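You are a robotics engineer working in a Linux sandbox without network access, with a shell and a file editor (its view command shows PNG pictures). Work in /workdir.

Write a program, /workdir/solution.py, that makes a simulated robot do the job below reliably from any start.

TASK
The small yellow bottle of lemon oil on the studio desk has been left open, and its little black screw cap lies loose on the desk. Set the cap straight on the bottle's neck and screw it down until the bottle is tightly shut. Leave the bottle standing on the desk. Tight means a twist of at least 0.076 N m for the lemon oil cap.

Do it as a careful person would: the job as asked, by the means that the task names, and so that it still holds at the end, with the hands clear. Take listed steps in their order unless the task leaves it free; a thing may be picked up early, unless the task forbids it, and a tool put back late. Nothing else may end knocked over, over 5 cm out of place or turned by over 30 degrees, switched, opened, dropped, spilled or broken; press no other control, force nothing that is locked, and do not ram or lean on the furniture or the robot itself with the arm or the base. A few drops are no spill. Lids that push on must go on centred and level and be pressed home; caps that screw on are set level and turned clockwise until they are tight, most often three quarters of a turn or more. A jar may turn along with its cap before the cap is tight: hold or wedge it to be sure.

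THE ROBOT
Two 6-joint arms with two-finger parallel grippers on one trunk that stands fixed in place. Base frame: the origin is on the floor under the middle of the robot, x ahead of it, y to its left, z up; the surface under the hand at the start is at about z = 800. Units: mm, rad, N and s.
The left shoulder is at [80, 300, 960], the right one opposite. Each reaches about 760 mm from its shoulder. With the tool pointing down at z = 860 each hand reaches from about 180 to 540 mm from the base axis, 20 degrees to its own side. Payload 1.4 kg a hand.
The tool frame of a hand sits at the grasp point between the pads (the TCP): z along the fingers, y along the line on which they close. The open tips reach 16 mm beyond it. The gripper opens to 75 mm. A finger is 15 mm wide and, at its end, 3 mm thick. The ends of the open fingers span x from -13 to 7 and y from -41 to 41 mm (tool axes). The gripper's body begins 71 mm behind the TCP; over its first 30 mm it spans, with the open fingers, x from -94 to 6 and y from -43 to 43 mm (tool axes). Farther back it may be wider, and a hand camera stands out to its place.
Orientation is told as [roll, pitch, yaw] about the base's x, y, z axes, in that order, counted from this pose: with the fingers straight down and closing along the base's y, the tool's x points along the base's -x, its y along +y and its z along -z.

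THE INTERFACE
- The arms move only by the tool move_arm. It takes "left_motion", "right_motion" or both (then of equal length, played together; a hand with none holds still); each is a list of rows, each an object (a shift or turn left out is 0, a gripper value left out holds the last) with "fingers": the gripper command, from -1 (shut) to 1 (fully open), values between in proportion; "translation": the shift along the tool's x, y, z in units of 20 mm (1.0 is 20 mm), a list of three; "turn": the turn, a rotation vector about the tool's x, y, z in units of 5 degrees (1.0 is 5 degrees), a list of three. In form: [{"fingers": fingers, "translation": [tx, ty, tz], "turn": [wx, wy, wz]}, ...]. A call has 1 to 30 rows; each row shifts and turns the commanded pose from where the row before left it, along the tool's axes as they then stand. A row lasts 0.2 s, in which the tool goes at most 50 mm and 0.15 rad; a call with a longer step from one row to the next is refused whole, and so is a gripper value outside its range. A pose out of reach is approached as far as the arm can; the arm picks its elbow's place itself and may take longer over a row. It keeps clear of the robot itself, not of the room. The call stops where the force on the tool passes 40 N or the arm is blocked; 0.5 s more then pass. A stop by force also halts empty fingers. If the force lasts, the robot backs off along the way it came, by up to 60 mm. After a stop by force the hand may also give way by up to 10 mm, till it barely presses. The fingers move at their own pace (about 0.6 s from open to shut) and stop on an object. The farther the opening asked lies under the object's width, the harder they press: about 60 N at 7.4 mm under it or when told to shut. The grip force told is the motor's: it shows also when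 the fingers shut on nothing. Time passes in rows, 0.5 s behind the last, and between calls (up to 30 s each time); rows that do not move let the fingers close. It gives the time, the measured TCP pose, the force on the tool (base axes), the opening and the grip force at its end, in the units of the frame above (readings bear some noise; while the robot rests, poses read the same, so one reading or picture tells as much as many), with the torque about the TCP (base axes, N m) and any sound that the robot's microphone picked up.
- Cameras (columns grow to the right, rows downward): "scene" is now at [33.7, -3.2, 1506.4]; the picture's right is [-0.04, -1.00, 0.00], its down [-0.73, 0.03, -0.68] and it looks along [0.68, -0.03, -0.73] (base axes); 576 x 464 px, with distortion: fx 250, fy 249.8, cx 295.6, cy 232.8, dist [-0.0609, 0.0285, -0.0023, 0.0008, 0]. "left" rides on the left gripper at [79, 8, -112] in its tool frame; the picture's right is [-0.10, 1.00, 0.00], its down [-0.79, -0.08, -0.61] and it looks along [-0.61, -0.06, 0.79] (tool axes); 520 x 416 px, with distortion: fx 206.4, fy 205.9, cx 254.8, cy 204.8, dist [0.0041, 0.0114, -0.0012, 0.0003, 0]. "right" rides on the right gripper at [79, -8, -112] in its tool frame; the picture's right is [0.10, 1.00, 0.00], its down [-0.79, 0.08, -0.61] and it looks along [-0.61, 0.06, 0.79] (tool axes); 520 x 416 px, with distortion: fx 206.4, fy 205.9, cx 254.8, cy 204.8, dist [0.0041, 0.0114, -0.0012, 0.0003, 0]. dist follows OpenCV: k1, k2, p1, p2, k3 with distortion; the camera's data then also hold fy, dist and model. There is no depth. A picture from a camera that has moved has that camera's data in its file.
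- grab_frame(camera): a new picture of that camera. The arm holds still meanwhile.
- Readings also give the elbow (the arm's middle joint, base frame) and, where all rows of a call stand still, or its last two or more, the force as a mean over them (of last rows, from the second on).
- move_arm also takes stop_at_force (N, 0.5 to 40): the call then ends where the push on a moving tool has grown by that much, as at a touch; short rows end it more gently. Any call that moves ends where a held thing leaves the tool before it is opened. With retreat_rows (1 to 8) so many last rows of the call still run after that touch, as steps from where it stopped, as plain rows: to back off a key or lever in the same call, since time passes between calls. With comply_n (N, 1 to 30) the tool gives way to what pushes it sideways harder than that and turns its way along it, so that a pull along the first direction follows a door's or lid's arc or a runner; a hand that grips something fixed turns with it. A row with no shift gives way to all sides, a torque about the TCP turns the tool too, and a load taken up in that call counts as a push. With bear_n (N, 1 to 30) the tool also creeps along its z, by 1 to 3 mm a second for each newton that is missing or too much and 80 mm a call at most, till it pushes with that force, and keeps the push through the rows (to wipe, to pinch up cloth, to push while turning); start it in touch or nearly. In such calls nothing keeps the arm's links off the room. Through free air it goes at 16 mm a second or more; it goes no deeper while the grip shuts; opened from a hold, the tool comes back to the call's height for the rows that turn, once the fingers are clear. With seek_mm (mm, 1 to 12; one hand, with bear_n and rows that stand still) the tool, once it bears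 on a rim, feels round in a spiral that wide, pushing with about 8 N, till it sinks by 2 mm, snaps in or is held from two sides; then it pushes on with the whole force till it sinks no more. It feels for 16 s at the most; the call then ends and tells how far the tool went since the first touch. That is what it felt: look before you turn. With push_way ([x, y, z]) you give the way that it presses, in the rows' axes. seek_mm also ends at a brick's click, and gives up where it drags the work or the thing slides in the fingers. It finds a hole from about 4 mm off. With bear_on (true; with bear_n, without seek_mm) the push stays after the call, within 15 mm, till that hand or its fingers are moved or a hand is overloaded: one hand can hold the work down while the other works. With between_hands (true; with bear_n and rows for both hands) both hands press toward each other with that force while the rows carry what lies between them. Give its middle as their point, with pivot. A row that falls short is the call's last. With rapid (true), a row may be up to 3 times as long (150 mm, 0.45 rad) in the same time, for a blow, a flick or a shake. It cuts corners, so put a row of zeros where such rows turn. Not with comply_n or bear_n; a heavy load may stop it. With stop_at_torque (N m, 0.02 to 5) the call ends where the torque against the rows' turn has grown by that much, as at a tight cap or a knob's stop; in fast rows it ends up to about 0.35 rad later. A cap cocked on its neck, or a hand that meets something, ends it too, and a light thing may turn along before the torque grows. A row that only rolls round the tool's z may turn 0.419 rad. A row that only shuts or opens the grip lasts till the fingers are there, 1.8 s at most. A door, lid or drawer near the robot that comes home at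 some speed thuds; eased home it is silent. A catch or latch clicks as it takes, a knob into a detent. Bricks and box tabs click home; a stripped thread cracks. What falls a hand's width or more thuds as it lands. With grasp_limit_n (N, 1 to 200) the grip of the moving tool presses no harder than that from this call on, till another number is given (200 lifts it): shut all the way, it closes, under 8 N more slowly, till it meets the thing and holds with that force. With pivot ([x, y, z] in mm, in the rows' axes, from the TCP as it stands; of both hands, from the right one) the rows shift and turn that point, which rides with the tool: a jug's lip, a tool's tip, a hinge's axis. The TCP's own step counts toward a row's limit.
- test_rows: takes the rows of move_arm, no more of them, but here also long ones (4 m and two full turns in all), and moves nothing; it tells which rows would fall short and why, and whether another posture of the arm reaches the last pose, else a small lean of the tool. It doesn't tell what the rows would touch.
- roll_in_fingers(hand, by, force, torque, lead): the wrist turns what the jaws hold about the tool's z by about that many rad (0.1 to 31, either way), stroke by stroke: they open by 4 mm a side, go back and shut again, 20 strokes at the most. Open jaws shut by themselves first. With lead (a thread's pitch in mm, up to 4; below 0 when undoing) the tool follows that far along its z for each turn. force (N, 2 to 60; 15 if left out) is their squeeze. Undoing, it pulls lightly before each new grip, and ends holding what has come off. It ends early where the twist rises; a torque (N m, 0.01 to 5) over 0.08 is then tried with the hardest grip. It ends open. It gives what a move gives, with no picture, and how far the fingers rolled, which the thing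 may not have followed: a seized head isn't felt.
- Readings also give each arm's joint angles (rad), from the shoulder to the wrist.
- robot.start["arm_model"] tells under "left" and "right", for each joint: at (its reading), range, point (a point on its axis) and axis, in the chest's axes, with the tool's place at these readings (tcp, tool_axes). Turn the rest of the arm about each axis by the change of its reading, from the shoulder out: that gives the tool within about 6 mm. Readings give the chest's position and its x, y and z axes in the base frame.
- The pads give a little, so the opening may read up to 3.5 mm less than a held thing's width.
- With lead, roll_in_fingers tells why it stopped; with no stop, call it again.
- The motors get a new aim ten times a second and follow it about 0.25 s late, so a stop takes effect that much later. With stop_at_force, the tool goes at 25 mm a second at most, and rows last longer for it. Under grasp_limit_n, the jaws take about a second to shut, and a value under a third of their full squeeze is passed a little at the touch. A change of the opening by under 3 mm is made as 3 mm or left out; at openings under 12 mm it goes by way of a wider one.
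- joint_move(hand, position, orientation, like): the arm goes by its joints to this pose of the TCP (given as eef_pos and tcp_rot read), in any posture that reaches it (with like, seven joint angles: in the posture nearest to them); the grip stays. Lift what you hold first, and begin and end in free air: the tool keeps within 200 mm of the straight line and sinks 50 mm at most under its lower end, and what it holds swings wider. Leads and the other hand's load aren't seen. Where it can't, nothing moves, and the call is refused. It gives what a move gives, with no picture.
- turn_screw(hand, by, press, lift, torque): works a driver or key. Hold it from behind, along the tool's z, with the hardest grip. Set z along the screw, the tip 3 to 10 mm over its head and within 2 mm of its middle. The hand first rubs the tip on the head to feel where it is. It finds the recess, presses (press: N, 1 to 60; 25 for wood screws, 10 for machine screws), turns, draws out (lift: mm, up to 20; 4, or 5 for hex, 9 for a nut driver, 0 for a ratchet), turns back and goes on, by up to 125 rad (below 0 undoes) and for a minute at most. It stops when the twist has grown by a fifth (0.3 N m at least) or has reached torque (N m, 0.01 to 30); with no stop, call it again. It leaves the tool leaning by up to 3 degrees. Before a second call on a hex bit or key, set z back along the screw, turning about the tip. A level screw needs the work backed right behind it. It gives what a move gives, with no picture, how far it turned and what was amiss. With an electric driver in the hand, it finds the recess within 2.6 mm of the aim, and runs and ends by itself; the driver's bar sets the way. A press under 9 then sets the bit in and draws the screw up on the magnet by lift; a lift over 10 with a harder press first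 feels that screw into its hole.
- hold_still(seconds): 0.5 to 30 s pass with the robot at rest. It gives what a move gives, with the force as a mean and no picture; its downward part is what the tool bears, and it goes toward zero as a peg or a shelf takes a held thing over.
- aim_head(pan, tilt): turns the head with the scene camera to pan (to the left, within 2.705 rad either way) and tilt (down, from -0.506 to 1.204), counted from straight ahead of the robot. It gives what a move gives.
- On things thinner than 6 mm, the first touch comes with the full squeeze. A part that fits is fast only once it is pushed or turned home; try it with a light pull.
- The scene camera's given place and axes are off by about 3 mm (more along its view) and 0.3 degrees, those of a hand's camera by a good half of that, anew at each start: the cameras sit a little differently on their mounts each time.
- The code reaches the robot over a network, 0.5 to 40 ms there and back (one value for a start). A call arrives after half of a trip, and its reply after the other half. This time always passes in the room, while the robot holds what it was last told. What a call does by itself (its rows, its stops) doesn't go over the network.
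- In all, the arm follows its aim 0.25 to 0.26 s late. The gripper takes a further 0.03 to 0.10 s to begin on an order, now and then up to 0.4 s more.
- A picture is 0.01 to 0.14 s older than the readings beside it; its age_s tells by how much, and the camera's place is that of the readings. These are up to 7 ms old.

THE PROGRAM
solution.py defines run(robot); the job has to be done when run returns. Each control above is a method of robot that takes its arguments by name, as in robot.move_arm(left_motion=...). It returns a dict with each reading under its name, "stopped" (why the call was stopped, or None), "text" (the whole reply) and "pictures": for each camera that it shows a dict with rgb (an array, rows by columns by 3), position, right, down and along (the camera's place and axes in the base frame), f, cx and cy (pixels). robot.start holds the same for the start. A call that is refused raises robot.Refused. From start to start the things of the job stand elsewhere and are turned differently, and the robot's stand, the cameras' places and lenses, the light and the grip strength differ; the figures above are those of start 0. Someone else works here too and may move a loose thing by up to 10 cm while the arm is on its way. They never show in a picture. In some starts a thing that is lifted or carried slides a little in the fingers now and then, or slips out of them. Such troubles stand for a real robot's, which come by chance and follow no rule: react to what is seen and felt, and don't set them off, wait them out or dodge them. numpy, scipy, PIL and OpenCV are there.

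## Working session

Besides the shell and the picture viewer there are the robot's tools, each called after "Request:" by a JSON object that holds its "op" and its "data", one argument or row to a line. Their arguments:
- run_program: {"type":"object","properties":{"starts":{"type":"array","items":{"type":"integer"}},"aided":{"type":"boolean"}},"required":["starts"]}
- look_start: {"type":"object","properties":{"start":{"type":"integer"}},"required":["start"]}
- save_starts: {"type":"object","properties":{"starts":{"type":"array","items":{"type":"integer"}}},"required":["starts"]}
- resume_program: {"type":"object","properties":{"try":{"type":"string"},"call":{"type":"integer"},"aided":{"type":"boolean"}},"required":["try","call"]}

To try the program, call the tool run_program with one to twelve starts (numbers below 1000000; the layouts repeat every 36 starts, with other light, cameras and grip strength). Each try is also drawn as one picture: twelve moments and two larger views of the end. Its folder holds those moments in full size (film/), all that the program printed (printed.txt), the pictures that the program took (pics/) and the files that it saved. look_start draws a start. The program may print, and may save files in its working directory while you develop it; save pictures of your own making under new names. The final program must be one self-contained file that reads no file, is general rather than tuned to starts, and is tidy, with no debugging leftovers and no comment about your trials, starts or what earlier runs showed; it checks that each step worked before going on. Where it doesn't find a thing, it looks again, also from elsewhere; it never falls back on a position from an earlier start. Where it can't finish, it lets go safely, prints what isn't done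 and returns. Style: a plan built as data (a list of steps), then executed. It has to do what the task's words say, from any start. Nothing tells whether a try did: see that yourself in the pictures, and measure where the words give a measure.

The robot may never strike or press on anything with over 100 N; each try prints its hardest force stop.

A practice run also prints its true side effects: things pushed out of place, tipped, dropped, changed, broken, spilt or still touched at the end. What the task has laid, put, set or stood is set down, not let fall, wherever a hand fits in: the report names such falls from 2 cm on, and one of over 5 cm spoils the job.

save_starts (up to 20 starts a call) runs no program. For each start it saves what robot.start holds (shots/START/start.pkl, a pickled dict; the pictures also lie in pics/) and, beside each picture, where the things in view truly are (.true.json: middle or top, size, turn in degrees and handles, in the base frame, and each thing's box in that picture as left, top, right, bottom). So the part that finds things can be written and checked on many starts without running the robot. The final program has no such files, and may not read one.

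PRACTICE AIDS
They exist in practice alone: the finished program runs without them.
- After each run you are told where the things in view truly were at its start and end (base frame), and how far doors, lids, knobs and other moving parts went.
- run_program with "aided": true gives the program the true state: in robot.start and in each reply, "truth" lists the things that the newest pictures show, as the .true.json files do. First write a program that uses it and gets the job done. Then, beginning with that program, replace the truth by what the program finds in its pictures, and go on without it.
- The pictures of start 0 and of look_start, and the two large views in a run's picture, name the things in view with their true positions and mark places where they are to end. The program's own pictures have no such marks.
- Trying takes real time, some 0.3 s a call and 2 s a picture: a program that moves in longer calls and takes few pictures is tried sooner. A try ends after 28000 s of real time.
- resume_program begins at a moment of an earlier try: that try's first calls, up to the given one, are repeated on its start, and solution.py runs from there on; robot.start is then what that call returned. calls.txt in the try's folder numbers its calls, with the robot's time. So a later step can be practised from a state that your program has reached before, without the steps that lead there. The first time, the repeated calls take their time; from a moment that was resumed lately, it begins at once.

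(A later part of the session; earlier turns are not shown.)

```bash
cd /workdir; cat lib.py pr.py room.py ovl.py pp.py o2.py; cat runs/024*/log.txt | cut -c1-200 | head -150
```

```text
import numpy as np, pickle, cv2
from scipy.spatial.transform import Rotation as Rot
np.set_printoptions(precision=2,suppress=True,linewidth=170)
R0=np.diag([-1.,1,-1])
def rpy(r): return Rot.from_euler('xyz',r).as_matrix()@R0
def ori(yaw,lean,roll=0):
    yaw,lean,roll=np.radians([yaw,lean,roll])
    return Rot.from_euler('z',yaw).as_matrix()@Rot.from_euler('y',-lean).as_matrix()@R0@Rot.from_euler('z',roll).as_matrix()
def pose(r,h): return np.array(r[h+'_eef_pos'],float),rpy(r[h+'_tcp_rot'])
def rows(p0,Ra,p1,Rb,step=25,ang=0.12,n=None,fingers=None):
    w=Rot.from_matrix(Ra.T@Rb).as_rotvec(); d=np.array(p1,float)-p0
    n=n or max(1,int(np.ceil(max(np.linalg.norm(d)/step,np.linalg.norm(w)/ang))))
    out=[];R=Ra
    for i in range(n):
        r={'translation':(R.T@d/n/20).tolist(),'turn':(w/n/np.radians(5)).tolist()}
        if fingers is not None: r['fingers']=fingers
        out.append(r);R=R@Rot.from_rotvec(w/n).as_matrix()
    return out
class X:
    def __init__(s,robot): s.r=robot; s.last=robot.start; s.log=[]
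    def note(s,tag,r,h,tgt=None):
        s.last=r; p,R=pose(r,h)
        e='' if tgt is None else f' err {p-tgt[0]} {np.degrees(Rot.from_matrix(R@tgt[1].T).as_rotvec())}'
        print(f"{tag} t={r['time']:.1f} {h[0]} p={p}{e} F={r[h+'_ft_force']} T={r[h+'_ft_torque']} w={r[h+'_gripper_width']} g={r[h+'_gripper_force']} stop={r['stopped']} pics={list(r.get('pictures') or [])}")
        return r
    def go(s,h,p,R,tag='go',step=25,ang=.12,fingers=None,n=None,**kw):
        a,A=pose(s.last,h)
        r=s.r.move_arm(**{h+'_motion':rows(a,A,p,R,step,ang,n,fingers)},**kw)
        return s.note(tag,r,h,(np.array(p,float),R))
    def raw(s,h,rs,tag='raw',**kw):
        return s.note(tag,s.r.move_arm(**{h+'_motion':rs},**kw),h)
    def snap(s,cam,tag=''):
        r=s.r.grab_frame(camera=cam); s.log.append((tag,cam,r))
        t={x['name']:x for x in r.get('truth',[]) if 'lemon' in x['name']} if isinstance(r.get('truth'),list) else r.get('truth')
        print('snap',len(s.log)-1,tag,cam,t and {k[10:]:(v['centre'],v['tilt'],v['yaw']) for k,v in t.items()})
        return r
    def save(s): pickle.dump(s.log,open('log.pkl','wb'))
def settle(x,h,p,R,tol=.8,tag='settle',n=6,**kw):
    p=np.array(p,float)
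    for i in range(n):
        a,A=pose(x.last,h)
        if np.linalg.norm(a-p)<tol and Rot.from_matrix(A.T@R).magnitude()<.01: break
        x.last=x.r.move_arm(**{h+'_motion':rows(a,A,p,R,20,.12)},**kw)
        if x.last['stopped']: break
    return x.note(f'{tag}[{i}]',x.last,h,(p,R))
def truth(x,cam='scene',tag=''):
    r=x.snap(cam,tag); return {t['name'][10:]:t for t in r['truth'] if 'lemon' in t['name']}
def extra(r):
    return [l for l in r['text'].split('\n') if not l.startswith(('left_','right_','chest','head','time','left joints','right joints'))]
def tr(x,cam='left'):
    r=x.r.grab_frame(camera=cam); x.log.append(('',cam,r)); t={t['name'][10:]:t for t in r['truth'] if 'lemon' in t['name']}
    return f'#{len(x.log)-1} '+' '.join(f"{k[0]}{[int(a) for a in v['centre']]} t{v['tilt']} y{int(v['yaw'])}" for k,v in t.items())
def brief(x,r,h='left',cam='left'):
    x.last=r;p,R=pose(r,h)
    print(f"{p} yaw{np.degrees(np.arctan2(-R[1,0],-R[0,0])):.0f} F{r[h+'_ft_force']} Tz{r[h+'_ft_torque'][2]} w{r[h+'_gripper_width']} |",tr(x,cam) if cam else '',*[e[:230] for e in extra(r)])
    return r
class H:
    def __init__(s,x,h):
        s.x=x;s.h=h;s.cp,s.cR=pose(x.last,h);s.data=[]
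    def cmd(s,way,fingers=None,step=20,ang=.1,still=0,**kw):
        rs=[]
        for p,R in way:
            rs+=rows(s.cp,s.cR,p,R,step,ang,None,fingers);s.cp,s.cR=np.array(p,float),R
        r=s.x.last=s.x.r.move_arm(**{s.h+'_motion':rs+[{}]*still},**kw)
        s.data.append((s.cp,s.cR,{k:v for k,v in r.items() if k.startswith(s.h)}))
        return r
    def servo(s,p,R,tol=.7,n=5,lim=8):
        p=np.array(p,float);s.cmd([(p,R)])
        for i in range(n):
            a,A=pose(s.x.last,s.h)
            if np.linalg.norm(a-p)<tol: break
            s.cmd([(p+np.clip(s.cp-a,-lim,lim),R)])
        return s.x.last
import builtins
_f=open('log.txt','w')
def print(*a,**k): builtins.print(*a,**k,file=_f,flush=True)
import sys; from ovl import *
np.set_printoptions(precision=1,suppress=True,linewidth=200)
from scipy.spatial.transform import Rotation as R
L=load(sys.argv[1]);a,b=int(sys.argv[2]),int(sys.argv[3]);p0=None;cum=np.zeros(3);cr=np.zeros(3)
for n,name,k,r in L['moves']:
    if a<=n<=b and name=='move_arm' and 'left_motion' in k:
        rows=k['left_motion'];ax=R.from_euler('xyz',r['left_tcp_rot']).as_matrix()@np.diag([-1,1,-1]);p=np.array(r['left_eef_pos'])
        if p0 is None: p0=p;z0=ax[:,2];u=unit((p-[60,300,0])*[1,1,0]);M=np.array([u,np.cross(UP,u),UP]);q0=np.array(r['left_joint angles']) if 'left_joint angles' in r else None;ax0=ax
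        cum+=M@ax@sum(np.array(x.get('translation',[0,0,0.])) for x in rows)*20
        cr+=M@ax@(sum(np.array(x.get('turn',[0,0,0.])) for x in rows)*[5,5,0])
        print(n,'cum',cum,'cumtilt',cr[:2],'| d',M@(p-p0),'tilt',np.degrees(M@np.cross(z0,ax[:,2]))[:2],'F',M@r['left_ft_force'],'T',np.round(M@r['left_ft_torque']*100).astype(int),k.get('bear_n',''))
import sys; from ovl import *
T=[]
for a in sys.argv[1:]:
    L=load(a);p=L['pics'][0][1];v=View(p)
    b=find(v,BOTTLE,DESK_GRID,(10,.5,.2));c=find(v,CAP,DESK_GRID,(10,.5,.2));r=free_room(v,b,c)
    n=int(np.sqrt(len(DESK_GRID)));uv=v.project(DESK_GRID)
    im=np.stack([sample(ch,uv) for ch in cv2.split(v.rgb)],-1).reshape(n,n,3).astype(np.uint8)
    k=lambda m:cv2.resize(np.ascontiguousarray(m.swapaxes(0,1)[::-1,::-1]),(400,400),interpolation=cv2.INTER_LINEAR)
    im=k(im)
    for m,col in ((r>32,(0,255,0)),(level_distance(DESK_GRID,np.array([60,300,0]))<425,(0,200,255))):
        cs,_=cv2.findContours(k(m.reshape(n,n).astype(np.uint8)),cv2.RETR_LIST,cv2.CHAIN_APPROX_NONE);cv2.drawContours(im,cs,-1,col,1)
    T+=[cv2.resize(p['rgb'],(400,400)),im]
sheet(T,4)
import pickle,sys,glob
sys.path.insert(0,'src')
from a_vision import *
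def load(run):
    n,*s=str(run).split('.'); d=sorted(glob.glob(f'runs/{int(n):03d}_start'+(s[0] if s else '*')))[0]; return pickle.load(open(d+'/log.pkl','rb'))
def view_of(L,F):
    v=View(L['pics'][F['pic']][1]);v.origin,v.axes=F['origin'],F['axes'];v.hidden=np.unpackbits(F['hidden']).reshape(v.hidden.shape);return v
def tile(L,i,size=400,refit=False,span=None,marks=True):
    F=L['fits'][i];v=view_of(L,F);sh=BOTTLE if F['shape']=='bottle' else CAP;pose=Pose(*F['pose']);q=F['q']
    if refit: pose,q=fit(v,sh,Pose(*F['guess']),F['spread'],F['covered'])
    al=v.project(np.vstack(sh.solids(pose)));m=(al.min(0)+al.max(0))/2;k=size/(span or (np.ptp(al,axis=0).max()+24))
    sg=1 if L['pics'][F['pic']][0]=='scene' else -1
    M=np.array([[sg*k,0,size/2-sg*k*m[0]],[0,sg*k,size/2-sg*k*m[1]]]);im=cv2.warpAffine(v.rgb.astype(np.uint8),M,(size,size),flags=cv2.INTER_CUBIC)
    hid=v.hidden|v.mask(F['covered'],2)
    if marks:
        cs,_=cv2.findContours(cv2.warpAffine(hid*255,M,(size,size))//128,cv2.RETR_LIST,cv2.CHAIN_APPROX_NONE);cv2.drawContours(im,cs,-1,(0,160,0),1)
        P,N,I=outline(v,sh,pose,hid);uv=v.project(pose.carry(P));o,c=find_edges(v,sh,uv,N,I,2)
        for p in uv: cv2.circle(im,tuple(np.round(M@np.r_[p,1]).astype(int)),1,(0,120,255),-1)
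        for p,w in zip(uv+o[:,None]*N,c):
            if w>.1: cv2.circle(im,tuple(np.round(M@np.r_[p,1]).astype(int)),1,(255,0,0),-1)
    cv2.putText(im,f'{i} q{q:.2f}',(3,14),0,.5,(255,0,255),1);return im
def sheet(T,n=4):
    T=T+[T[0]*0]*(-len(T)%n) if len(T)>n else T
    cv2.imwrite('pics/o.png',np.vstack([np.hstack(T[k:k+n]) for k in range(0,len(T),n)])[...,::-1])
if __name__=='__main__':
    T=[]
    for a in sys.argv[1:]:
        run,idx,*o=a.split(':');L=load(run);o=o[0] if o else ''
        T+=[tile(L,int(i),refit='r' in o,span=400 if 'w' in o else None,marks='n' not in o) for i in idx.split(',')]
    sheet(T)
import sys; from ovl import *
T=[]
for a in sys.argv[1:]:
    run,idx=a.split(':');L=load(run)
    for i in idx.split(','):
        cam,p,t=L['pics'][int(i)];im=p['rgb']
        if cam!='scene': im=im[::-1,::-1]
        im=cv2.resize(im,(520,416));cv2.putText(im,f'{run}:{i}',(3,14),0,.5,(255,0,255),1);T.append(im)
sheet(T,3)
import sys; from ovl import *
def both(L,idx,size=780,span=None,marks=True):
    F=L['fits'][idx[0]];v=view_of(L,F)
    al=np.vstack([v.project(np.vstack((BOTTLE if L['fits'][i]['shape']=='bottle' else CAP).solids(Pose(*L['fits'][i]['pose'])))) for i in idx])
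    m=(al.min(0)+al.max(0))/2;k=size/(span or (np.ptp(al,axis=0).max()+16))
    M=np.array([[-k,0,size/2+k*m[0]],[0,-k,size/2+k*m[1]]]);im=cv2.warpAffine(v.rgb.astype(np.uint8),M,(size,size),flags=cv2.INTER_CUBIC)
    for i in idx if marks else []:
        F=L['fits'][i];sh=BOTTLE if F['shape']=='bottle' else CAP;pose=Pose(*F['pose']);hid=v.hidden|v.mask(F['covered'],2)
        P,N,I=outline(v,sh,pose,hid);uv=v.project(pose.carry(P));o,c=find_edges(v,sh,uv,N,I,2)
        for p in uv: cv2.circle(im,tuple(np.round(M@np.r_[p,1]).astype(int)),2,(0,120,255),-1)
        for p,w in zip(uv+o[:,None]*N,c):
            if w>.1: cv2.circle(im,tuple(np.round(M@np.r_[p,1]).astype(int)),2,(255,0,0),-1)
    return im
if __name__=='__main__':
    L=load(sys.argv[1]);idx=[int(x) for x in sys.argv[2].split(',')]
    sheet([both(L,idx,marks=False),both(L,idx)])
== look over the desk @ 0
 pic0 @8 scene b[408, -105, 852] t0 y142 c[430, 40, 811] t0 y-90
    fit0 bottle [ 403.8 -102.   800. ] ax[0. 0.] q0.75
    fit1 cap [426.4  42.7 800. ] ax[-0. -0.] q1.00
== stand the bottle within upright reach @ 8
 pic1 @15 right b[408, -105, 852] t0 y142 c[430, 40, 811] t0 y-90
    fit2 bottle [ 400.3 -101.8  788.9] ax[ 2.3 -4.4] q0.86
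 pic2 @19 right b[408, -105, 852] t0 y142 c[430, 40, 811] t0 y-90
    fit3 bottle [ 404.4 -103.4  791.1] ax[ 2.5 -4.4] q0.81
  grip @26-27 right [ 410.5 -103.8  832.6] w43.9 lev[0. 0.]
  lower @33-42 [321.5  -1.  834.5] F[-2.  -1.  -1.8]
 pic3 @49 scene b[321, 0, 852] t0 y163 c[430, 40, 811] t0 y-90
    fit4 bottle [317.6   2.5 800. ] ax[-0.  0.] q0.75
    fit5 cap [426.4  42.8 800. ] ax[-0. -0.] q1.00
== stand the cap within upright reach @ 49
 pic4 @56 left b[321, 0, 852] t0 y163 c[430, 40, 811] t0 y-90
    fit6 bottle [322.8  -7.4 798.5] ax[-0.9  0.6] q0.93
 pic5 @58 left b[321, 0, 852] t0 y163 c[430, 40, 811] t0 y-90
    fit7 cap [429.3  37.1 800.4] ax[-0.5  0.7] q1.00
 pic6 @62 left b[321, 0, 852] t0 y163 c[430, 40, 811] t0 y-90
    fit8 cap [428.4  35.2 800.8] ax[-0.8  0.6] q1.00
  grip @68-69 left [427.6  35.7 822.3] w20.9 lev[ 0.9 -0.6]
  lower @72-84 [399.   58.5 821.6] F[ 2.5 -2.7  5.2]
== pick the cap up @ 86
 pic7 @91 left b[321, 0, 852] t0 y163 c[400, 61, 811] t0 y-90
    fit9 bottle [321.6  -3.6 798.7] ax[-0.  -0.2] q0.95
 pic8 @93 left b[321, 0, 852] t0 y163 c[400, 61, 811] t0 y-90
    fit10 cap [399.1  60.4 802. ] ax[-0.9  1.5] q1.00
 pic9 @97 left b[321, 0, 852] t0 y163 c[400, 61, 811] t0 y-90
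    fit11 cap [399.1  59.2 800.5] ax[-1.1  0.9] q1.00
  grip @98-99 left [398.8  60.1 823.1] w20.9 lev[ 0.9 -0.4]
== set the cap on the neck @ 99
 pic10 @105 left b[321, 0, 852] t0 y163 c[345, 14, 936] t0 y-24
    fit12 bottle [321.4  -4.1 797.4] ax[ 0.2 -0. ] q0.98
 pic11 @108 left b[321, 0, 852] t0 y163 c[337, 8, 934] t1 y-24
    fit13 bottle [321.7  -3.9 798. ] ax[-0.1  0.1] q0.97
  aim_cap @108-110 p12 f15 way[-17.4  -1.7 -21.4] true[-17.9  -0.4 -19. ] cap[-2.7  0.8 23.8] q1.0,1.0 fg0.0
  aim_cap @111-113 p13 f17 way[ -5.9  -0.3 -23.7] true[ -6.3   0.7 -22. ] cap[-2.5  1.  23.6] q1.0,1.0 fg0.0
  aim_cap @114-116 p14 f19 way[ -2.8   0.6 -24.5] true[ -2.7   1.3 -23. ] cap[-2.4  0.8 23.8] q1.0,0.9 fg0.0
  aim_cap @117-119 p15 f21 way[ -0.6  -0.8 -18.3] true[ -1.3  -0.5 -17. ] cap[-2.6  1.2 24.2] q1.0,1.0 fg0.0
  aim_cap @120-122 p16 f23 way[  0.2  -0.2 -13.6] true[  0.   0. -12.] cap[-2.7  0.9 23.9] q1.0,1.0 fg0.0
  aim_cap @123-125 p17 f25 way[ 0.1 -0.3 -8.1] true[ 0.  0. -7.] cap[-2.7  0.8 24. ] q1.0,1.0 fg0.0
  aim_cap @126-128 p18 f27 way[ 0.   0.6 -5.7] true[ 0.4  0.9 -4. ] cap[-2.9  0.7 24. ] q1.0,1.0 fg0.0
  aim_cap @129-131 p19 f29 way[ 0.6 -0.3 -1.6] true[0. 0. 0.] cap[-2.8  0.6 24. ] q1.0,0.9 fg0.0
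  aim_cap @132-134 p20 f31 way[ 0.3  0.3 -1.1] true[0.4 0.9 0. ] cap[-2.7  0.8 24.1] q1.0,1.0 fg0.0
  aim_cap @135-137 p21 f33 way[ 0.2  0.6 -0.2] true[0.4 0.9 1. ] cap[-2.4  0.5 23.9] q1.0,0.9 fg0.0
  aim_cap @138-140 p22 f35 way[ 0.3  0.5 -0.1] true[0.4 0.9 1. ] cap[-2.6  0.6 23.9] q1.0,1.0 fg0.0
  aim_cap @141-143 p23 f37 way[0.3 0.5 0.4] true[0.4 0.9 2. ] cap[-2.9  0.8 24. ] q1.0,1.0 fg0.0
  aim_cap @144-146 p24 f39 way[0.3 0.5 0.5] true[0.4 0.9 2. ] cap[-2.9  0.8 24. ] q1.0,1.0 fg0.0
  aim_cap @147-149 p25 f41 way[ 0.7 -0.3  1.2] true[0. 0. 2.] cap[-2.8  0.5 23.9] q1.0,0.9 fg0.0
  aim_cap @150-152 p26 f43 way[ 0.8 -0.3  1.1] true[ 0.9 -0.4  2. ] cap[-2.8  0.6 23.9] q1.0,0.9 fg0.0
  aim_cap @153-155 p27 f45 way[ 0.7 -0.3  1.1] true[ 0.9 -0.4  2. ] cap[-2.9  0.5 23.9] q1.0,1.0 fg0.0
  aim_cap @156-158 p28 f47 way[ 0.8 -0.3  1. ] true[0. 0. 2.] cap[-2.8  0.5 23.8] q1.0,0.9 fg0.0
  aim_cap @159-161 p29 f49 way[ 0.6 -0.3  1. ] true[0. 0. 2.] cap[-3.   0.8 23.7] q1.0,0.9 fg0.0
  aim_cap @162-164 p30 f51 way[0.4 0.  0.5] true[0. 0. 2.] cap[-3.   0.8 23.7] q1.0,1.0 fg0.0
  aim_cap @165-167 p31 f53 way[0.4 0.1 0.5] true[0. 0. 2.] cap[-3.   0.7 24.1] q1.0,1.0 fg0.0
  aim_cap @168-170 p32 f55 way[0.4 0.1 0.4] true[0. 0. 2.] cap[-2.9  0.7 24. ] q1.0,1.0 fg0.0
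  aim_cap @171-173 p33 f57 way[0.  0.5 0.6] true[0.4 0.9 2. ] cap[-2.6  0.8 23.8] q1.0,1.0 fg0.0
  aim_cap @174-176 p34 f59 way[-0.4  1.   0.6] true[-0.5  1.3  2. ] cap[-2.7  1.  24. ] q1.0,1.0 fg0.0
  aim_cap @177-179 p35 f61 way[-0.4  0.7  0.8] true[-0.5  1.3  2. ] cap[-2.8  0.9 24. ] q1.0,0.9 fg0.0
  aim_cap @180-182 p36 f63 way[-0.4  0.6  0.8] true[-0.5  1.3  2. ] cap[-2.8  0.9 23.9] q1.0,1.0 fg0.0
  aim_cap @183-185 p37 f65 way[-0.1 -0.4  1.7] true[0. 0. 3.] cap[-2.7  1.  24. ] q1.0,1.0 fg0.0
  aim_cap @186-188 p38 f67 way[-0.2 -0.1  1.7] true[0. 0. 3.] cap[-2.8  0.9 23.9] q1.0,1.0 fg0.0
  aim_cap @189-191 p39 f69 way[-0.  -0.6  3.3] true[0. 0. 5.] cap[-2.7  0.4 24. ] q1.0,1.0 fg0.0
  aim_cap @192-194 p40 f71 way[ 0.  -0.7  3.3] true[0. 0. 5.] cap[-2.7  0.3 24. ] q1.0,1.0 fg0.0
  aim_cap @195-197 p41 f73 way[-0.1 -0.7  3.4] true[0. 0. 5.] cap[-2.7  0.4 24. ] q1.0,0.9 fg0.0
  aim_cap @198-200 p42 f75 way[-0.1 -0.6  3.2] true[0. 0. 5.] cap[-2.6  0.4 24. ] q1.0,1.0 fg0.0
  aim_cap @201-203 p43 f77 way[-0.1 -0.5  3.1] true[0. 0. 5.] cap[-2.6  0.4 23.9] q1.0,1.0 fg0.0
  aim_cap @204-206 p44 f79 way[-0.3 -0.5  3.1] true[0. 0. 5.] cap[-2.7  0.4 24. ] q1.0,0.9 fg0.0
  aim_cap @207-209 p45 f81 way[-0.3 -0.4  3.1] true[0. 0. 4.] cap[-2.6  0.4 24. ] q1.0,0.9 fg0.0
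  aim_cap @210-212 p46 f83 way[-0.4 -0.3  3.1] true[0. 0. 4.] cap[-2.8  0.6 23.9] q1.0,1.0 fg0.0
  aim_cap @213-215 p47 f85 way[-0.4 -0.3  3.2] true[0. 0. 4.] cap[-2.9  0.8 23.8] q1.0,1.0 fg0.0
  aim_cap @216-218 p48 f87 way[-0.5  0.2  3.2] true[-0.9  0.4  4. ] cap[-2.7  0.9 23.9] q1.0,1.0 fg0.0
  aim_cap @219-221 p49 f89 way[-0.6  0.2  3.3] true[-0.9  0.4  4. ] cap[-2.7  0.8 24. ] q1.0,0.9 fg0.0
  aim_cap @222-224 p50 f91 way[-0.6  0.6  3. ] true[-0.9  0.4  4. ] cap[-3.1  0.5 24.1] q1.0,1.0 fg0.0
  aim_cap @225-227 p51 f93 way[-0.5  0.6  3. ] true[-0.9  0.4  4. ] cap[-3.1  0.5 24.1] q1.0,1.0 fg0.0
  aim_cap @228-230 p52 f95 way[-0.6  0.6  3.1] true[-0.9  0.4  4. ] cap[-3.1  0.6 24.1] q1.0,1.0 fg0.0
  aim_cap @231-233 p53 f97 way[-0.5  0.3  3.5] true[-0.9  0.4  5. ] cap[-3.2  0.6 24.1] q1.0,1.0 fg0.0
  aim_cap @234-236 p54 f99 way[-0.4  0.1  3.8] true[-0.9  0.4  5. ] cap[-3.   0.8 24. ] q1.0,1.0 fg0.0
  aim_cap @237-239 p55 f101 way[-0.1 -0.4  4.8] true[0. 0. 6.] cap[-2.8  0.8 24.3] q1.0,1.0 fg0.0
  aim_cap @239-241 p56 f103 way[-0.1 -0.5  4.8] true[0. 0. 6.] cap[-2.8  0.8 24.3] q1.0,1.0 fg0.0
  aim_cap @242-244 p57 f105 way[ 0.1 -0.6  6.7] true[0. 0. 8.] cap[-2.8  0.7 23.8] q1.0,0.9 fg0.0
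  aim_cap @245-247 p58 f107 way[-0.1  0.4  7.2] true[-0.9  0.4  9. ] cap[-2.9  0.7 23.8] q1.0,1.0 fg0.0
  aim_cap @248-250 p59 f109 way[-0.   0.1 10.5] true[ 0.  0. 12.] cap[-2.8  1.  24. ] q0.9,1.0 fg0.0
  aim_cap @251-253 p60 f111 way[ 0.1  0.2 12.1] true[ 0.  0. 13.] cap[-2.6  0.7 23.5] q0.8,1.0 fg0.0
  aim_cap @254-256 p61 f113 way[ 1.6 -0.1 12.7] true[ 0.  0. 15.] cap[-2.   0.6 22.9] q1.0,0.9 fg0.0
  aim_cap @257-259 p62 f115 way[ 1.6 -0.1 12.9] true[ 0.  0. 15.] cap[-2.   0.6 22.9] q1.0,1.0 fg0.0
  aim_cap @260-262 p63 f117 way[ 1.5 -0.1 12.9] true[ 0.9 -0.4 15. ] cap[-1.9  0.6 22.8] q1.0,1.0 fg0.0
  aim_cap @263-265 p64 f119 way[ 1.5 -0.1 12.8] true[ 0.9 -0.4 15. ] cap[-1.8  0.7 22.7] q1.0,0.9 fg0.0
  aim_cap @266-268 p65 f121 way[ 1.3 -0.1 12.9] true[ 0.9 -0.4 15. ] cap[-1.7  0.7 22.5] q1.0,0.9 fg0.0
  aim_cap @269-271 p66 f123 way[ 1.4 -0.1 13. ] true[ 0.9 -0.4 15. ] cap[-1.7  0.7 22.6] q1.0,1.0 fg0.0
  aim_cap @272-274 p67 f125 way[ 1.1 -0.2 13.1] true[ 0.9 -0.4 15. ] cap[-1.6  1.  23. ] q1.0,1.0 fg0.0
== run the cap down @ 276
 pic68 @281 left b[320, 1, 852] t0 y163 c[320, 1, 900] t0 y-24
    fit126 bottle [321.4  -2.  800.3] ax[-0.2  0.1] q0.96
    fit127 cap [321.   -1.9 890.1] ax[-0.4 -0.1] q1.00
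  see_capped_bottle @279-281 89.77
  grip @290-291 left [322.6  -2.6 908.6] w20.9 lev[ 1.1 -0.6]
  stroke @276-300 0.024 Tz 3 5 2 1 -6 -7 -5 5 6 7 7 8 2 -5 -3 -3 2 *3 *6 *4 *10 *10 *6 *10 *6 5
 pic69 @305 left b[321, 2, 852] t0 y163 c[321, 2, 899] t0 y-98
    fit128 bottle [321.5  -1.4 800.5] ax[-0.  -0.1] q0.96
    fit129 cap [321.6  -1.3 889.1] ax[-0.3 -0.5] q1.00
  see_capped_bottle @303-305 88.66
  grip @311-312 left [322.8  -2.6 908.7] w20.9 lev[ 1.1 -0.5]
  stroke @300-321 0.061 Tz *10 *10 *6 *10 *6 5 3 -7 -5 -2 -3 5 0 4 2 4 1 *5 *3 *13 *6 *9 *3 *6 *3 2
 pic70 @326 left b[322, 2, 852] t0 y163 c[322, 2, 898] t0 y-173
    fit130 bottle [323.1  -0.9 800.4] ax[-0.  0.] q0.98
    fit131 cap [323.4  -0.4 888.1] ax[-0.4 -0.4] q1.00
  see_capped_bottle @324-326 87.69
  grip @339-340 left [324.4  -1.5 909.4] w20.9 lev[ 1.1 -0.5]
  stroke @321-349 0.021 Tz -5 -5 -2 8 7 4 1 7 3 1 -3 2 -1 5 1 4 2 *8 *6 *9 *6 *8 *7 *8 *7 7
== tighten the cap @ 349
 pic71 @354 left b[324, 1, 852] t0 y161 c[324, 1, 897] t0 y114
    fit132 bottle [323.8  -1.8 800.6] ax[-0. -0.] q0.96
    fit133 cap [324.1  -1.4 887.5] ax[-0.4 -0.6] q1.00
  see_capped_bottle @352-354 86.88
  grip @362-363 left [324.7  -2.1 909.6] w20.9 lev[ 1.1 -0.5]
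  stroke @349-381 0.139 Tz 6 -1 5 3 3 2 -2 0 *-2 *9 *3 *1 *5 *3 *4 *6 *7 *12 *14 *16 *12 *21 *16 *20 *2 2
== withdraw @ 381
 pic72 @384 left b[325, 4, 852] t0 y156 c[325, 4, 897] t0 y59
    fit134 bottle [324.3   1.4 798.7] ax[ 0.1 -0.3] q0.97
    fit135 cap [324.3   1.2 885.8] ax[-0.4  0. ] q1.00
  see_capped_bottle @382-384 87.08
 pic73 @389 scene b[325, 3, 852] t0 y156 c[325, 3, 897] t0 y59
    fit136 bottle [323.1   5.7 800. ] ax[-0. -0.] q0.73
    fit137 cap [364.1   6.1 800. ] ax[0. 0.] q0.72
    fit138 cap [321.2   5.1 888.4] ax[-0. -0.] q1.00
```

```bash
cd /workdir; python room.py 25.0 25.21 25.27 25.5; cat kin.py | head -60
```

```text
import numpy as np, pickle
from scipy.spatial.transform import Rotation as Rot
from scipy.optimize import least_squares
R0=np.diag([-1.,1,-1])
def rpy(r): return Rot.from_euler('xyz',r).as_matrix()@R0
class Arm:
    def __init__(s,start,hand):
        m=start['arm_model'][hand]; s.idx=[0,1,3,4,5,6]
        s.at=np.array(m['at'])[s.idx]; s.rng=np.array(m['range'])[s.idx]
        c=np.array(start['chest position'])
        s.pt=np.array(m['point'])[s.idx]+c; s.ax=np.array(m['axis'])[s.idx]; s.ax/=np.linalg.norm(s.ax,axis=1)[:,None]
        s.tcp=np.array(m['tcp'])+c; s.R=np.array(m['tool_axes']).T
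    def fk(s,q,full=False):
        R=np.eye(3);t=np.zeros(3);P=[]
        for i in range(6):
            P.append(R@s.pt[i]+t)
            Ri=Rot.from_rotvec(s.ax[i]*(q[i]-s.at[i])).as_matrix()
            t=t+R@(s.pt[i]-Ri@s.pt[i]);R=R@Ri
        if full: return R@s.tcp+t,R@s.R,P
        return R@s.tcp+t,R@s.R
    def ik(s,p,R,q0=None):
        q0=s.at if q0 is None else q0
        def f(q):
            a,B=s.fk(q); return np.r_[a-p,200*Rot.from_matrix(B@R.T).as_rotvec()]
        r=least_squares(f,np.clip(q0,s.rng[:,0]+1e-3,s.rng[:,1]-1e-3),bounds=(s.rng[:,0],s.rng[:,1]))
        return r.x,np.linalg.norm(r.fun)
def ori(yaw,lean,roll=0):
    return Rot.from_euler('z',yaw).as_matrix()@Rot.from_euler('y',-lean).as_matrix()@R0@Rot.from_euler('z',roll).as_matrix()
if __name__=='__main__':
    s=pickle.load(open('shots/0/start.pkl','rb'))
    np.set_printoptions(precision=2,suppress=True,linewidth=150)
    L=Arm(s,'left');Rr=Arm(s,'right')
    print(rpy(s['right_tcp_rot']),Rr.R)
    for name,A,b in(('L',L,(60,300)),('R',Rr,(60,-300))):
      for cap in [(430,40),(430,90),(480,40),(480,90),(530,-10),(530,90),(480,-10),(600,-60)]:
        yaw=np.arctan2(cap[1]-b[1],cap[0]-b[0])
        out=[]
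        for lean in (0,10,20,30,45):
            q,e=A.ik(np.r_[cap,820],ori(yaw,np.radians(lean))); out.append(round(e))
        print(name,cap,round(np.hypot(cap[0]-b[0],cap[1]-b[1])),out)
    print('left vertical, z, dist vs roll')
    for z in(915,950):
      for d in (300,340,380,420,440,460):
        print(z,d,[ (round(A[1]),round(A[0][3],2)) for A in [L.ik(np.r_[60+d,300,z],ori(0,0,r)) for r in (-1.5,-.75,0,.75,1.5)]])
    print('right side grip')
    for d in (300,340,380,450,520,600,680):
        print(d,[ (round(A[1]),A[0][1:4].round(2).tolist()) for A in [Rr.ik(np.r_[60+d,-300,845],ori(0,np.radians(l))) for l in (45,60,75,90)]])
```

View /workdir/pics/o.png

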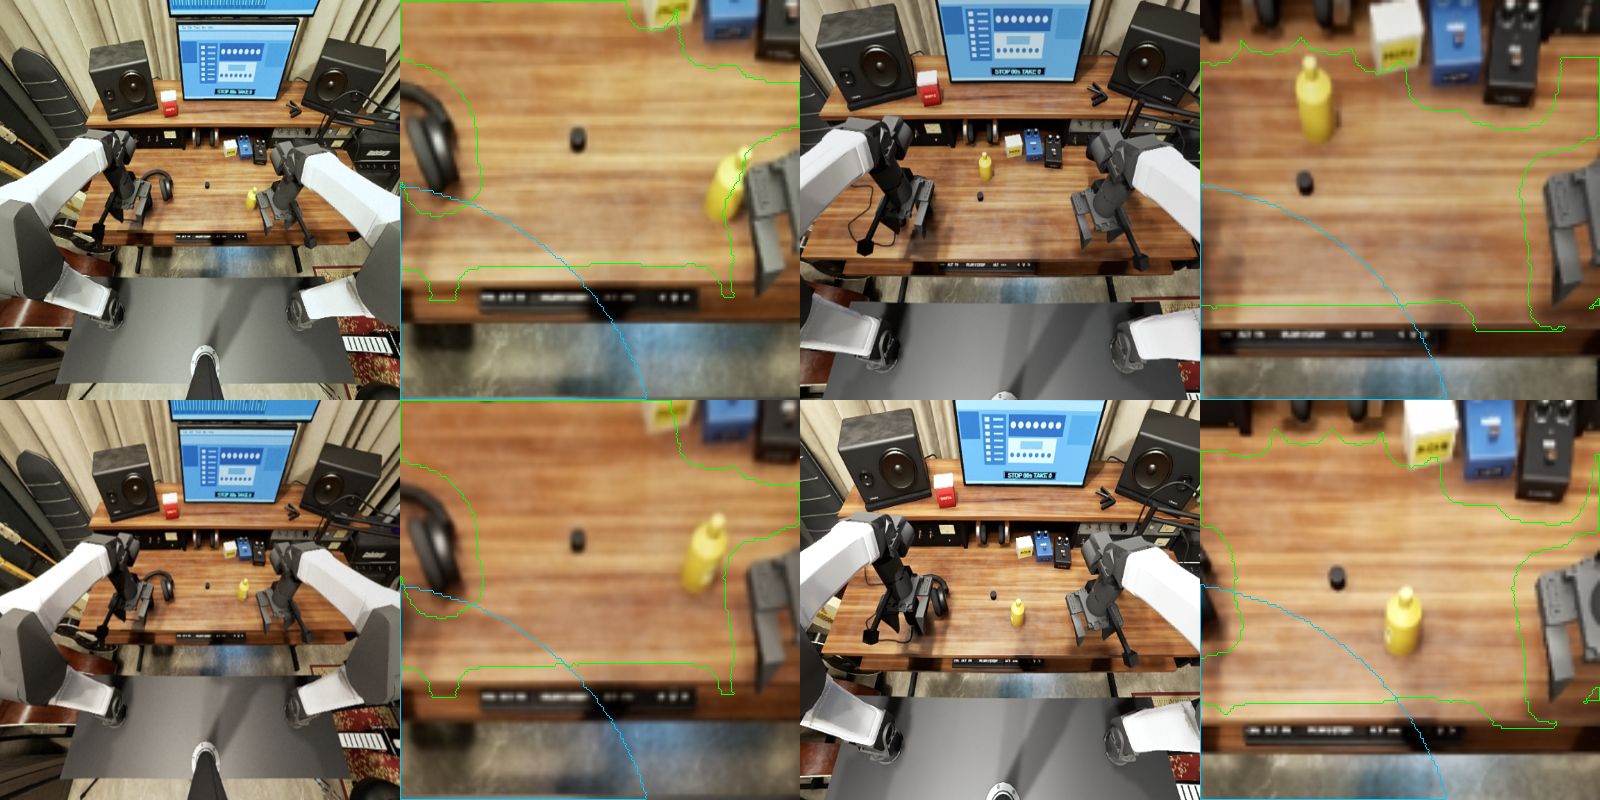

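View /workdir/start0/pics/000_scene.png

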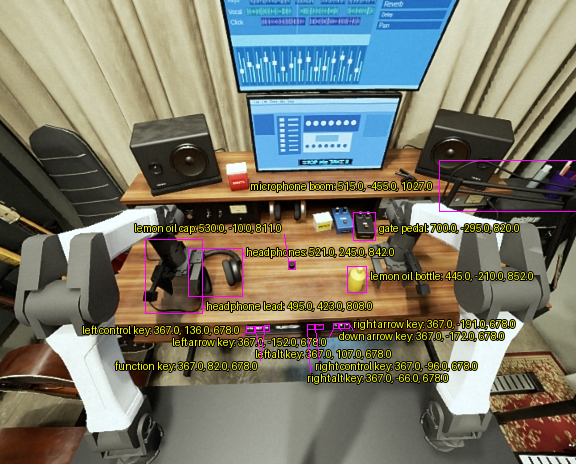

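```bash
cd /workdir; for s in 27 5; do grep -nE "==|grip|lower|PRINT|!|scene" runs/025_start$s/log.txt | head -12 | cut -c1-170; done; python mv.py 25.5 20 52 | cut -c1-170
```

```text
1:== look over the desk @ 0
2: pic0 @8 scene b[487, -179, 852] t0 y-30 c[530, -10, 811] t0 y-90
5:== stand the bottle within upright reach @ 8
10:  grip @26-27 right [ 491.  -176.1  843.6] w43.5 lev[0. 0.]
11:   ! right hand out of reach, approached as far as the arm can: row 1 (row 1: the arm would meet the other arm; short by 3.0 mm and 0.0 rad)
12:   ! right hand out of reach, approached as far as the arm can: row 1 (row 1: the arm would meet the other arm; short by 4.0 mm and 0.0 rad)
13:   ! right hand out of reach, approached as far as the arm can: row 1 (row 1: the arm would meet the other arm; short by 4.0 mm and 0.0 rad)
14:   ! right hand out of reach, approached as far as the arm can: row 1 (row 1: the arm would meet the other arm; short by 4.0 mm and 0.0 rad)
15:  lower @39-44 [417.1 197.3 858.1] F[-5.6 -7.8 -1.6]
16: pic3 @51 scene b[419, 178, 852] t0 y8 c[530, -10, 811] t0 y-90
19:== stand the cap within upright reach @ 51
25:  grip @71-72 left [529.3 -11.  817. ] w21.0 lev[0. 0.]
1:== look over the desk @ 0
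2: pic0 @8 scene b[401, -48, 852] t0 y168 c[480, 40, 811] t0 y-90
5:== stand the bottle within upright reach @ 8
11:  grip @25-26 right [410.8 -44.2 837.1] w42.7 lev[0. 0.]
12:  lower @30-35 [349.7  21.2 853.1] F[ 0.2  0.8 -4.2]
13: pic3 @42 scene b[354, 26, 852] t0 y176 c[480, 40, 811] t0 y-90
16:== stand the cap within upright reach @ 42
23:  grip @74-75 left [486.6  30.9 828.5] w21.3 lev[0. 0.]
24:  lower @79-90 [414.7  88.  827.8] F[ 0.5 -1.   4.5]
25:== pick the cap up @ 92
32:  grip @110-111 left [412.5  88.2 822.9] w21.3 lev[ 4.1 -0.9]
33:== set the cap on the neck @ 111
20 r d [1.  0.4 1.6] p [388.9 -62.2 870.9] rot [ -0.1 -49.8  37. ] F [ 0.1  0.1 -1.5] T [6 1 4] w 75.1 
21 r d [0.9 0.6 1.5] p [390.  -62.2 871.5] rot [  0.1 -49.8  36.8] F [-1.2 -0.4 -1.9] T [ 0  0 -1] w 75.1 
22 r d [0. 0. 0.] p [390.1 -62.2 871.5] rot [  0.1 -49.8  36.8] F [-1.2 -0.5 -1.1] T [-1 -4 -3] w 75.1 
24 r d [ 19.8  15.9 -36.2] p [409.1 -47.8 838.2] rot [  0.1 -49.9  36.8] F [-2.8 -1.3  1.7] T [-5 12 -8] w 75.1 
25 r d [ 0.7  1.5 -2.9] p [409.4 -46.1 836.1] rot [  0.3 -50.   37. ] F [-3.1 -1.7  1.2] T [-5  4 -5] w 75.1 
26 r d [0. 0. 0.] p [410.8 -44.2 837.1] rot [ -0.2 -50.4  37.6] F [-2.2 -1.6  1.4] T [-1 10  0] w 42.7 {'grasp_limit_n': 30}
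27 r d [ 0.3  0.2 12. ] p [407.9 -47.8 838. ] rot [  0.  -49.   37.2] F [ 1.   1.4 -3.2] T [-3 -6 -8] w 42.7 
28 r d [ 2.8  3.6 11.1] p [409.8 -45.5 847.4] rot [ -0.4 -49.6  37.8] F [ 0.8 -0.3 -2.4] T [ 6 -1  1] w 42.7 
29 r d [-34.5  29.2   0.7] p [380.8 -12.6 852.4] rot [ -0.3 -50.7  42.5] F [ 3.7  1.  -1.4] T [-5  6  4] w 42.9 
30 r d [-38.3  27.   -3.5] p [347.3  18.7 853. ] rot [ -0.5 -51.   48.1] F [ 2.8  2.1 -0.6] T [-10  11  12] w 42.9 
31 r d [ 0.  0. -4.] p [347.5  19.  852.7] rot [ -0.5 -51.4  48.1] F [0.9 0.5 1.9] T [-12  12   5] w 42.9 
32 r d [ 0.  0. -4.] p [347.8  19.3 852.7] rot [ -0.5 -51.8  48.1] F [ 1.3 -1.4  1.9] T [-13  12   6] w 42.9 
33 r d [ 0.  0. -4.] p [349.8  21.8 852.7] rot [ -0.5 -52.7  48.1] F [ 0.9 -0.3  4.3] T [-14  11   7] w 42.9 
34 r d [ 0.   0.1 -4. ] p [351.9  23.6 852.8] rot [ -0.4 -53.8  48.1] F [-0.6 -0.2  4.5] T [-18  14   2] w 42.9 
35 r d [ 0.1  0.1 12. ] p [349.7  21.2 853.1] rot [ -0.4 -52.9  48. ] F [ 0.2  0.8 -4.2] T [ 7 -9 -1] w 42.9 
36 r d [0. 0. 0.] p [347.5  19.2 850.9] rot [ -0.4 -52.   48. ] F [ 0.6 -0.3 -0.8] T [ 4 -6 -7] w 74.8 
37 r d [-20.1 -22.6  51.8] p [329.5  -0.4 905.6] rot [ -0.4 -52.3  48.3] F [ 3.   4.5 -1.7] T [ 8 -5 -1] w 74.8 
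38 r d [-5.6 -6.2 29.5] p [321.6  -9.8 930. ] rot [ -0.4 -51.4  48.4] F [ 1.8 -0.4 -2.7] T [ 5 -6  5] w 74.8 
39 r d [-51.4 -56.4  47.6] p [259.9 -76.  949.3] rot [ -0.1 -10.7  48.1] F [-2.9 -3.8 -2.8] T [ -1 -11   4] w 74.8 
40 r d [ -44.3 -166.5    6.9] p [ 277.  -247.1  945.2] rot [-0.2 -0.3 12.7] F [3.2 0.9 1. ] T [ 2 -5 -2] w 74.8 
43 l d [0. 0. 0.] p [290.7 260.  958.7] rot [-0.1 -0.5 -9.7] F [-2.5  1.  -0.6] T [-1  4 -3] w 48.1 
44 l d [-26.5 -89.4  -7.7] p [284.3 166.6 952.5] rot [ -0.1  -6.2 -30.4] F [1.1 0.8 2.5] T [1 7 1] w 48.1 
45 l d [102.5 -64.4   9.6] p [384.8 104.8 948. ] rot [  0.4 -16.8 -31.7] F [-3.3  2.4 -2.2] T [7 3 1] w 48.1 
46 l d [ 84.8 -48.6 -44.9] p [471.3  55.6 903.7] rot [  0.2 -18.5 -30.9] F [-7.6  5.3 -2.2] T [ 2 -4 -5] w 48.1 
47 l d [-3.1  0.5 -2.9] p [468.9  56.3 901.4] rot [  0.1 -17.5 -30.9] F [-5.4  3.5 -0.8] T [ 0 -5 -2] w 48.1 
48 l d [0. 0. 0.] p [468.9  56.2 901.5] rot [  0.1 -17.5 -30.9] F [-4.9  3.7 -0.7] T [-2 -5 -4] w 48.1 
50 l d [0. 0. 0.] p [468.9  56.2 901.5] rot [  0.1 -17.5 -30.9] F [-4.1  3.3 -2.6] T [ 1 -3 -1] w 48.1 
52 l d [ 15.  -23.6 -48.3] p [481.8  35.3 853.7] rot [ -0.3 -17.  -30.9] F [-5.7  4.6 -0.7] T [ 4  2 -5] w 48.1 
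```

```bash
cd /workdir; grep -nE "==|grip|stroke|PRINT|pic.*@3[0-9][0-9]" runs/025_start5/log.txt | sed -n 5,32p | cut -c1-190; python pr.py 25.5 319 350 | cut -c1-170
```

```text
23:  grip @74-75 left [486.6  30.9 828.5] w21.3 lev[0. 0.]
25:== pick the cap up @ 92
32:  grip @110-111 left [412.5  88.2 822.9] w21.3 lev[ 4.1 -0.9]
33:== set the cap on the neck @ 111
69:== run the cap down @ 214
74:  grip @225-226 left [351.1  11.2 912.9] w20.8 lev[ 4.5 -0.9]
75:  stroke @214-235 0.003 Tz 0 1 1 -5 -3 1 -1 -5 -5 -5 5 4 11 10 2 -3 3 *1 *8 *5 *5 *4 *7 *7 *2 7
80:  grip @253-254 left [349.9   8.5 913.4] w20.8 lev[ 4.5 -1. ]
81:  stroke @235-263 0.036 Tz -8 -3 2 1 3 2 4 8 6 4 -4 1 0 -4 -2 1 2 *2 *7 *10 *8 *7 *9 *8 *4 -3
86:  grip @288-289 left [347.    5.7 912.6] w21.1 lev[ 4.5 -1. ]
87:  stroke @263-298 0.025 Tz 8 2 5 -1 6 -3 -1 -1 -1 -6 -5 4 1 0 -4 2 -2 *6 *6 *7 *5 *3 *13 *10 *7 1
88:== tighten the cap @ 298
89: pic46 @303 left b[353, 19, 852] t0 y171 c[353, 19, 897] t0 y124
93:  grip @318-319 left [349.6   2.6 913.5] w21.1 lev[ 4.6 -0.9]
94:  stroke @298-339 0.124 Tz 1 -3 -4 1 -1 -4 *0 *-1 *2 *3 *6 *3 *7 *3 *3 *10 *9 *8 *14 *15 *17 *20 *16 *19 *2 6
95:== withdraw @ 339
96: pic47 @342 left b[328, 49, 852] t0 y157 c[328, 49, 897] t0 y56
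99:PRINT Could not withdraw: the capped bottle is not where it was.
100:== look over the desk @ 344
102: pic48 @349 scene b[328, 49, 852] t0 y157 c[328, 49, 897] t0 y56
105:== stand the bottle within upright reach @ 349
106:== stand the cap within upright reach @ 349
107:== pick the cap up @ 349
108:== set the cap on the neck @ 349
109: pic49 @354 left b[328, 49, 852] t0 y157 c[328, 49, 897] t0 y56
111: pic50 @358 left b[328, 49, 852] t0 y157 c[328, 49, 897] t0 y56
113:== run the cap down @ 358
114: pic51 @362 left b[328, 49, 852] t0 y157 c[328, 49, 897] t0 y56
319 cum [0. 0. 0.] cumtilt [0. 0.] | d [0. 0. 0.] tilt [0. 0.] F [ 1.3  1.3 -0.3] T [-5  1 -4] 
320 cum [0. 0. 0.] cumtilt [0. 0.] | d [ 5.8 -2.  -3. ] tilt [-2.  -3.6] F [-1.4  1.5 23.5] T [14 89  0] 25
321 cum [-2.9  1.2  0.1] cumtilt [1.9 3.6] | d [ 8.  -2.2 -3.5] tilt [-1.9 -1.6] F [-5.8  1.8 19.8] T [-14  23  -1] 25
322 cum [-6.8  2.6  0.2] cumtilt [3.7 5.1] | d [ 8.8 -3.  -3.6] tilt [-0.7 -1.3] F [-3.1  1.9 22. ] T [-25  27   2] 25
323 cum [-11.1   4.4   0.2] cumtilt [4.2 6.2] | d [ 9.  -2.5 -3.8] tilt [-0.4 -1.1] F [-5.5  1.8 20.3] T [-34  29   3] 25
324 cum [-15.5   5.9   0.3] cumtilt [4.5 7.3] | d [ 8.9 -1.9 -4.1] tilt [-0.4 -1. ] F [-3.8  2.4 20.2] T [-36  19   6] 25
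325 cum [-19.9   7.1   0.3] cumtilt [4.7 8.2] | d [ 8.2 -1.  -4.1] tilt [-0.4 -1. ] F [-2.4  1.1 20.7] T [-38  26   3] 25
326 cum [-24.    7.9   0.3] cumtilt [4.9 9.1] | d [ 7.7 -0.3 -4.5] tilt [-0.4 -1.1] F [-1.9  0.8 20.4] T [-36  26   7] 25
327 cum [-27.8   8.3   0.3] cumtilt [ 5.1 10.2] | d [ 7.5  0.2 -4.6] tilt [-0.3 -0.9] F [-2.1  2.2 22.9] T [-43  19   3] 25
328 cum [-31.5   8.4   0.3] cumtilt [ 5.3 11. ] | d [ 6.1  0.3 -5.6] tilt [-0.3 -0.8] F [-2.   2.4 22.2] T [-42  21   3] 25
329 cum [-34.6   8.4   0.4] cumtilt [ 5.4 11.8] | d [ 5.7  0.1 -6.2] tilt [-0.1 -0.3] F [-2.6  2.  23.5] T [-36   6  10] 25
330 cum [-37.5   8.6   0.4] cumtilt [ 5.3 12.1] | d [ 4.7  0.4 -6.6] tilt [-0.2 -0.6] F [-1.6  1.6 24.1] T [-38  12   9] 25
331 cum [-39.8   8.5   0.3] cumtilt [ 5.3 12.6] | d [ 4.3  0.4 -6.6] tilt [-0.1 -1. ] F [ 2.9  1.7 25.8] T [-44  21   8] 25
332 cum [-42.    8.4   0.4] cumtilt [ 5.2 13.6] | d [ 4.   0.4 -6.8] tilt [-0.2 -0.4] F [-0.4  0.8 23.8] T [-43  -3  14] 25
333 cum [-44.    8.4   0.4] cumtilt [ 5.2 14. ] | d [ 3.7  0.  -6.7] tilt [ 0.1 -0.6] F [ 0.2  1.5 25.2] T [-44   5  15] 25
334 cum [-45.9   8.5   0.4] cumtilt [ 5.  14.5] | d [ 3.5  0.5 -6.9] tilt [-0.  -0.4] F [-0.4  2.2 25.3] T [-43   2  17] 25
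335 cum [-47.6   8.3   0.4] cumtilt [ 4.8 14.9] | d [ 3.5  0.9 -7. ] tilt [-0.2 -0.5] F [ 4.8  1.6 26.7] T [-47   9  20] 25
336 cum [-49.4   8.    0.4] cumtilt [ 4.9 15.4] | d [ 3.5 -0.2 -6.9] tilt [-0.2 -0.7] F [ 0.6  0.8 25. ] T [-44   1  16] 25
337 cum [-51.2   8.2   0.4] cumtilt [ 4.9 16. ] | d [ 3.8 -0.1 -7.4] tilt [-0.4 -0.5] F [-0.   0.4 26.3] T [-44  -8  19] 25
338 cum [-51.2   8.2   0.4] cumtilt [ 4.9 16. ] | d [-23.5  -0.3  -3. ] tilt [ 2.6 10.5] F [-0.5  1.2  7.2] T [-17 -26   2] 1
339 cum [-51.2   8.2   0.4] cumtilt [ 4.9 16. ] | d [-33.9   3.9 -18.2] tilt [ 3.9 14.3] F [-2.6 -0.1  0.8] T [-5 -5  6] 
340 cum [-51.    8.2  12.4] cumtilt [ 4.9 16. ] | d [-37.2   3.8  -9.4] tilt [ 4.  15.1] F [-6.1  0.1 -1.4] T [-3 -1  6] 
341 cum [-51.    8.2  12.4] cumtilt [ 4.9 16. ] | d [-37.1   3.7  -9.4] tilt [ 4.  15.1] F [-6.2  0.9 -1.2] T [-7 -4  5] 
343 cum [-51.    8.2  12.4] cumtilt [ 4.9 16. ] | d [-37.2   4.   -9.4] tilt [ 4.  15.1] F [-4.3  0.7 -0.9] T [-7 -2  2] 
345 cum [-64.7   7.8  58.3] cumtilt [ 4.9 16. ] | d [-38.9   4.2  -3.2] tilt [ 4.4 15.2] F [ 5.6  0.3 -0.2] T [ -3 -12   2] 
346 cum [-144.1   33.5   90.5] cumtilt [-6.  -7.4] | d [-117.     3.3   51.9] tilt [ 0.5 -9.7] F [4.4 0.2 1. ] T [3 6 6] 
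347 cum [-287.4  123.3   87.2] cumtilt [-9.6  1.9] | d [-226.   137.7   45. ] tilt [-0.4 -0.5] F [-2.9 -4.6 -2.6] T [ 0 -4  0] 
350 cum [-287.4  123.4   78.7] cumtilt [-9.4  2.3] | d [-224.1  139.2   39.8] tilt [-0.1 -0.3] F [0.2 0.4 1.6] T [-1  1 -3] 
```

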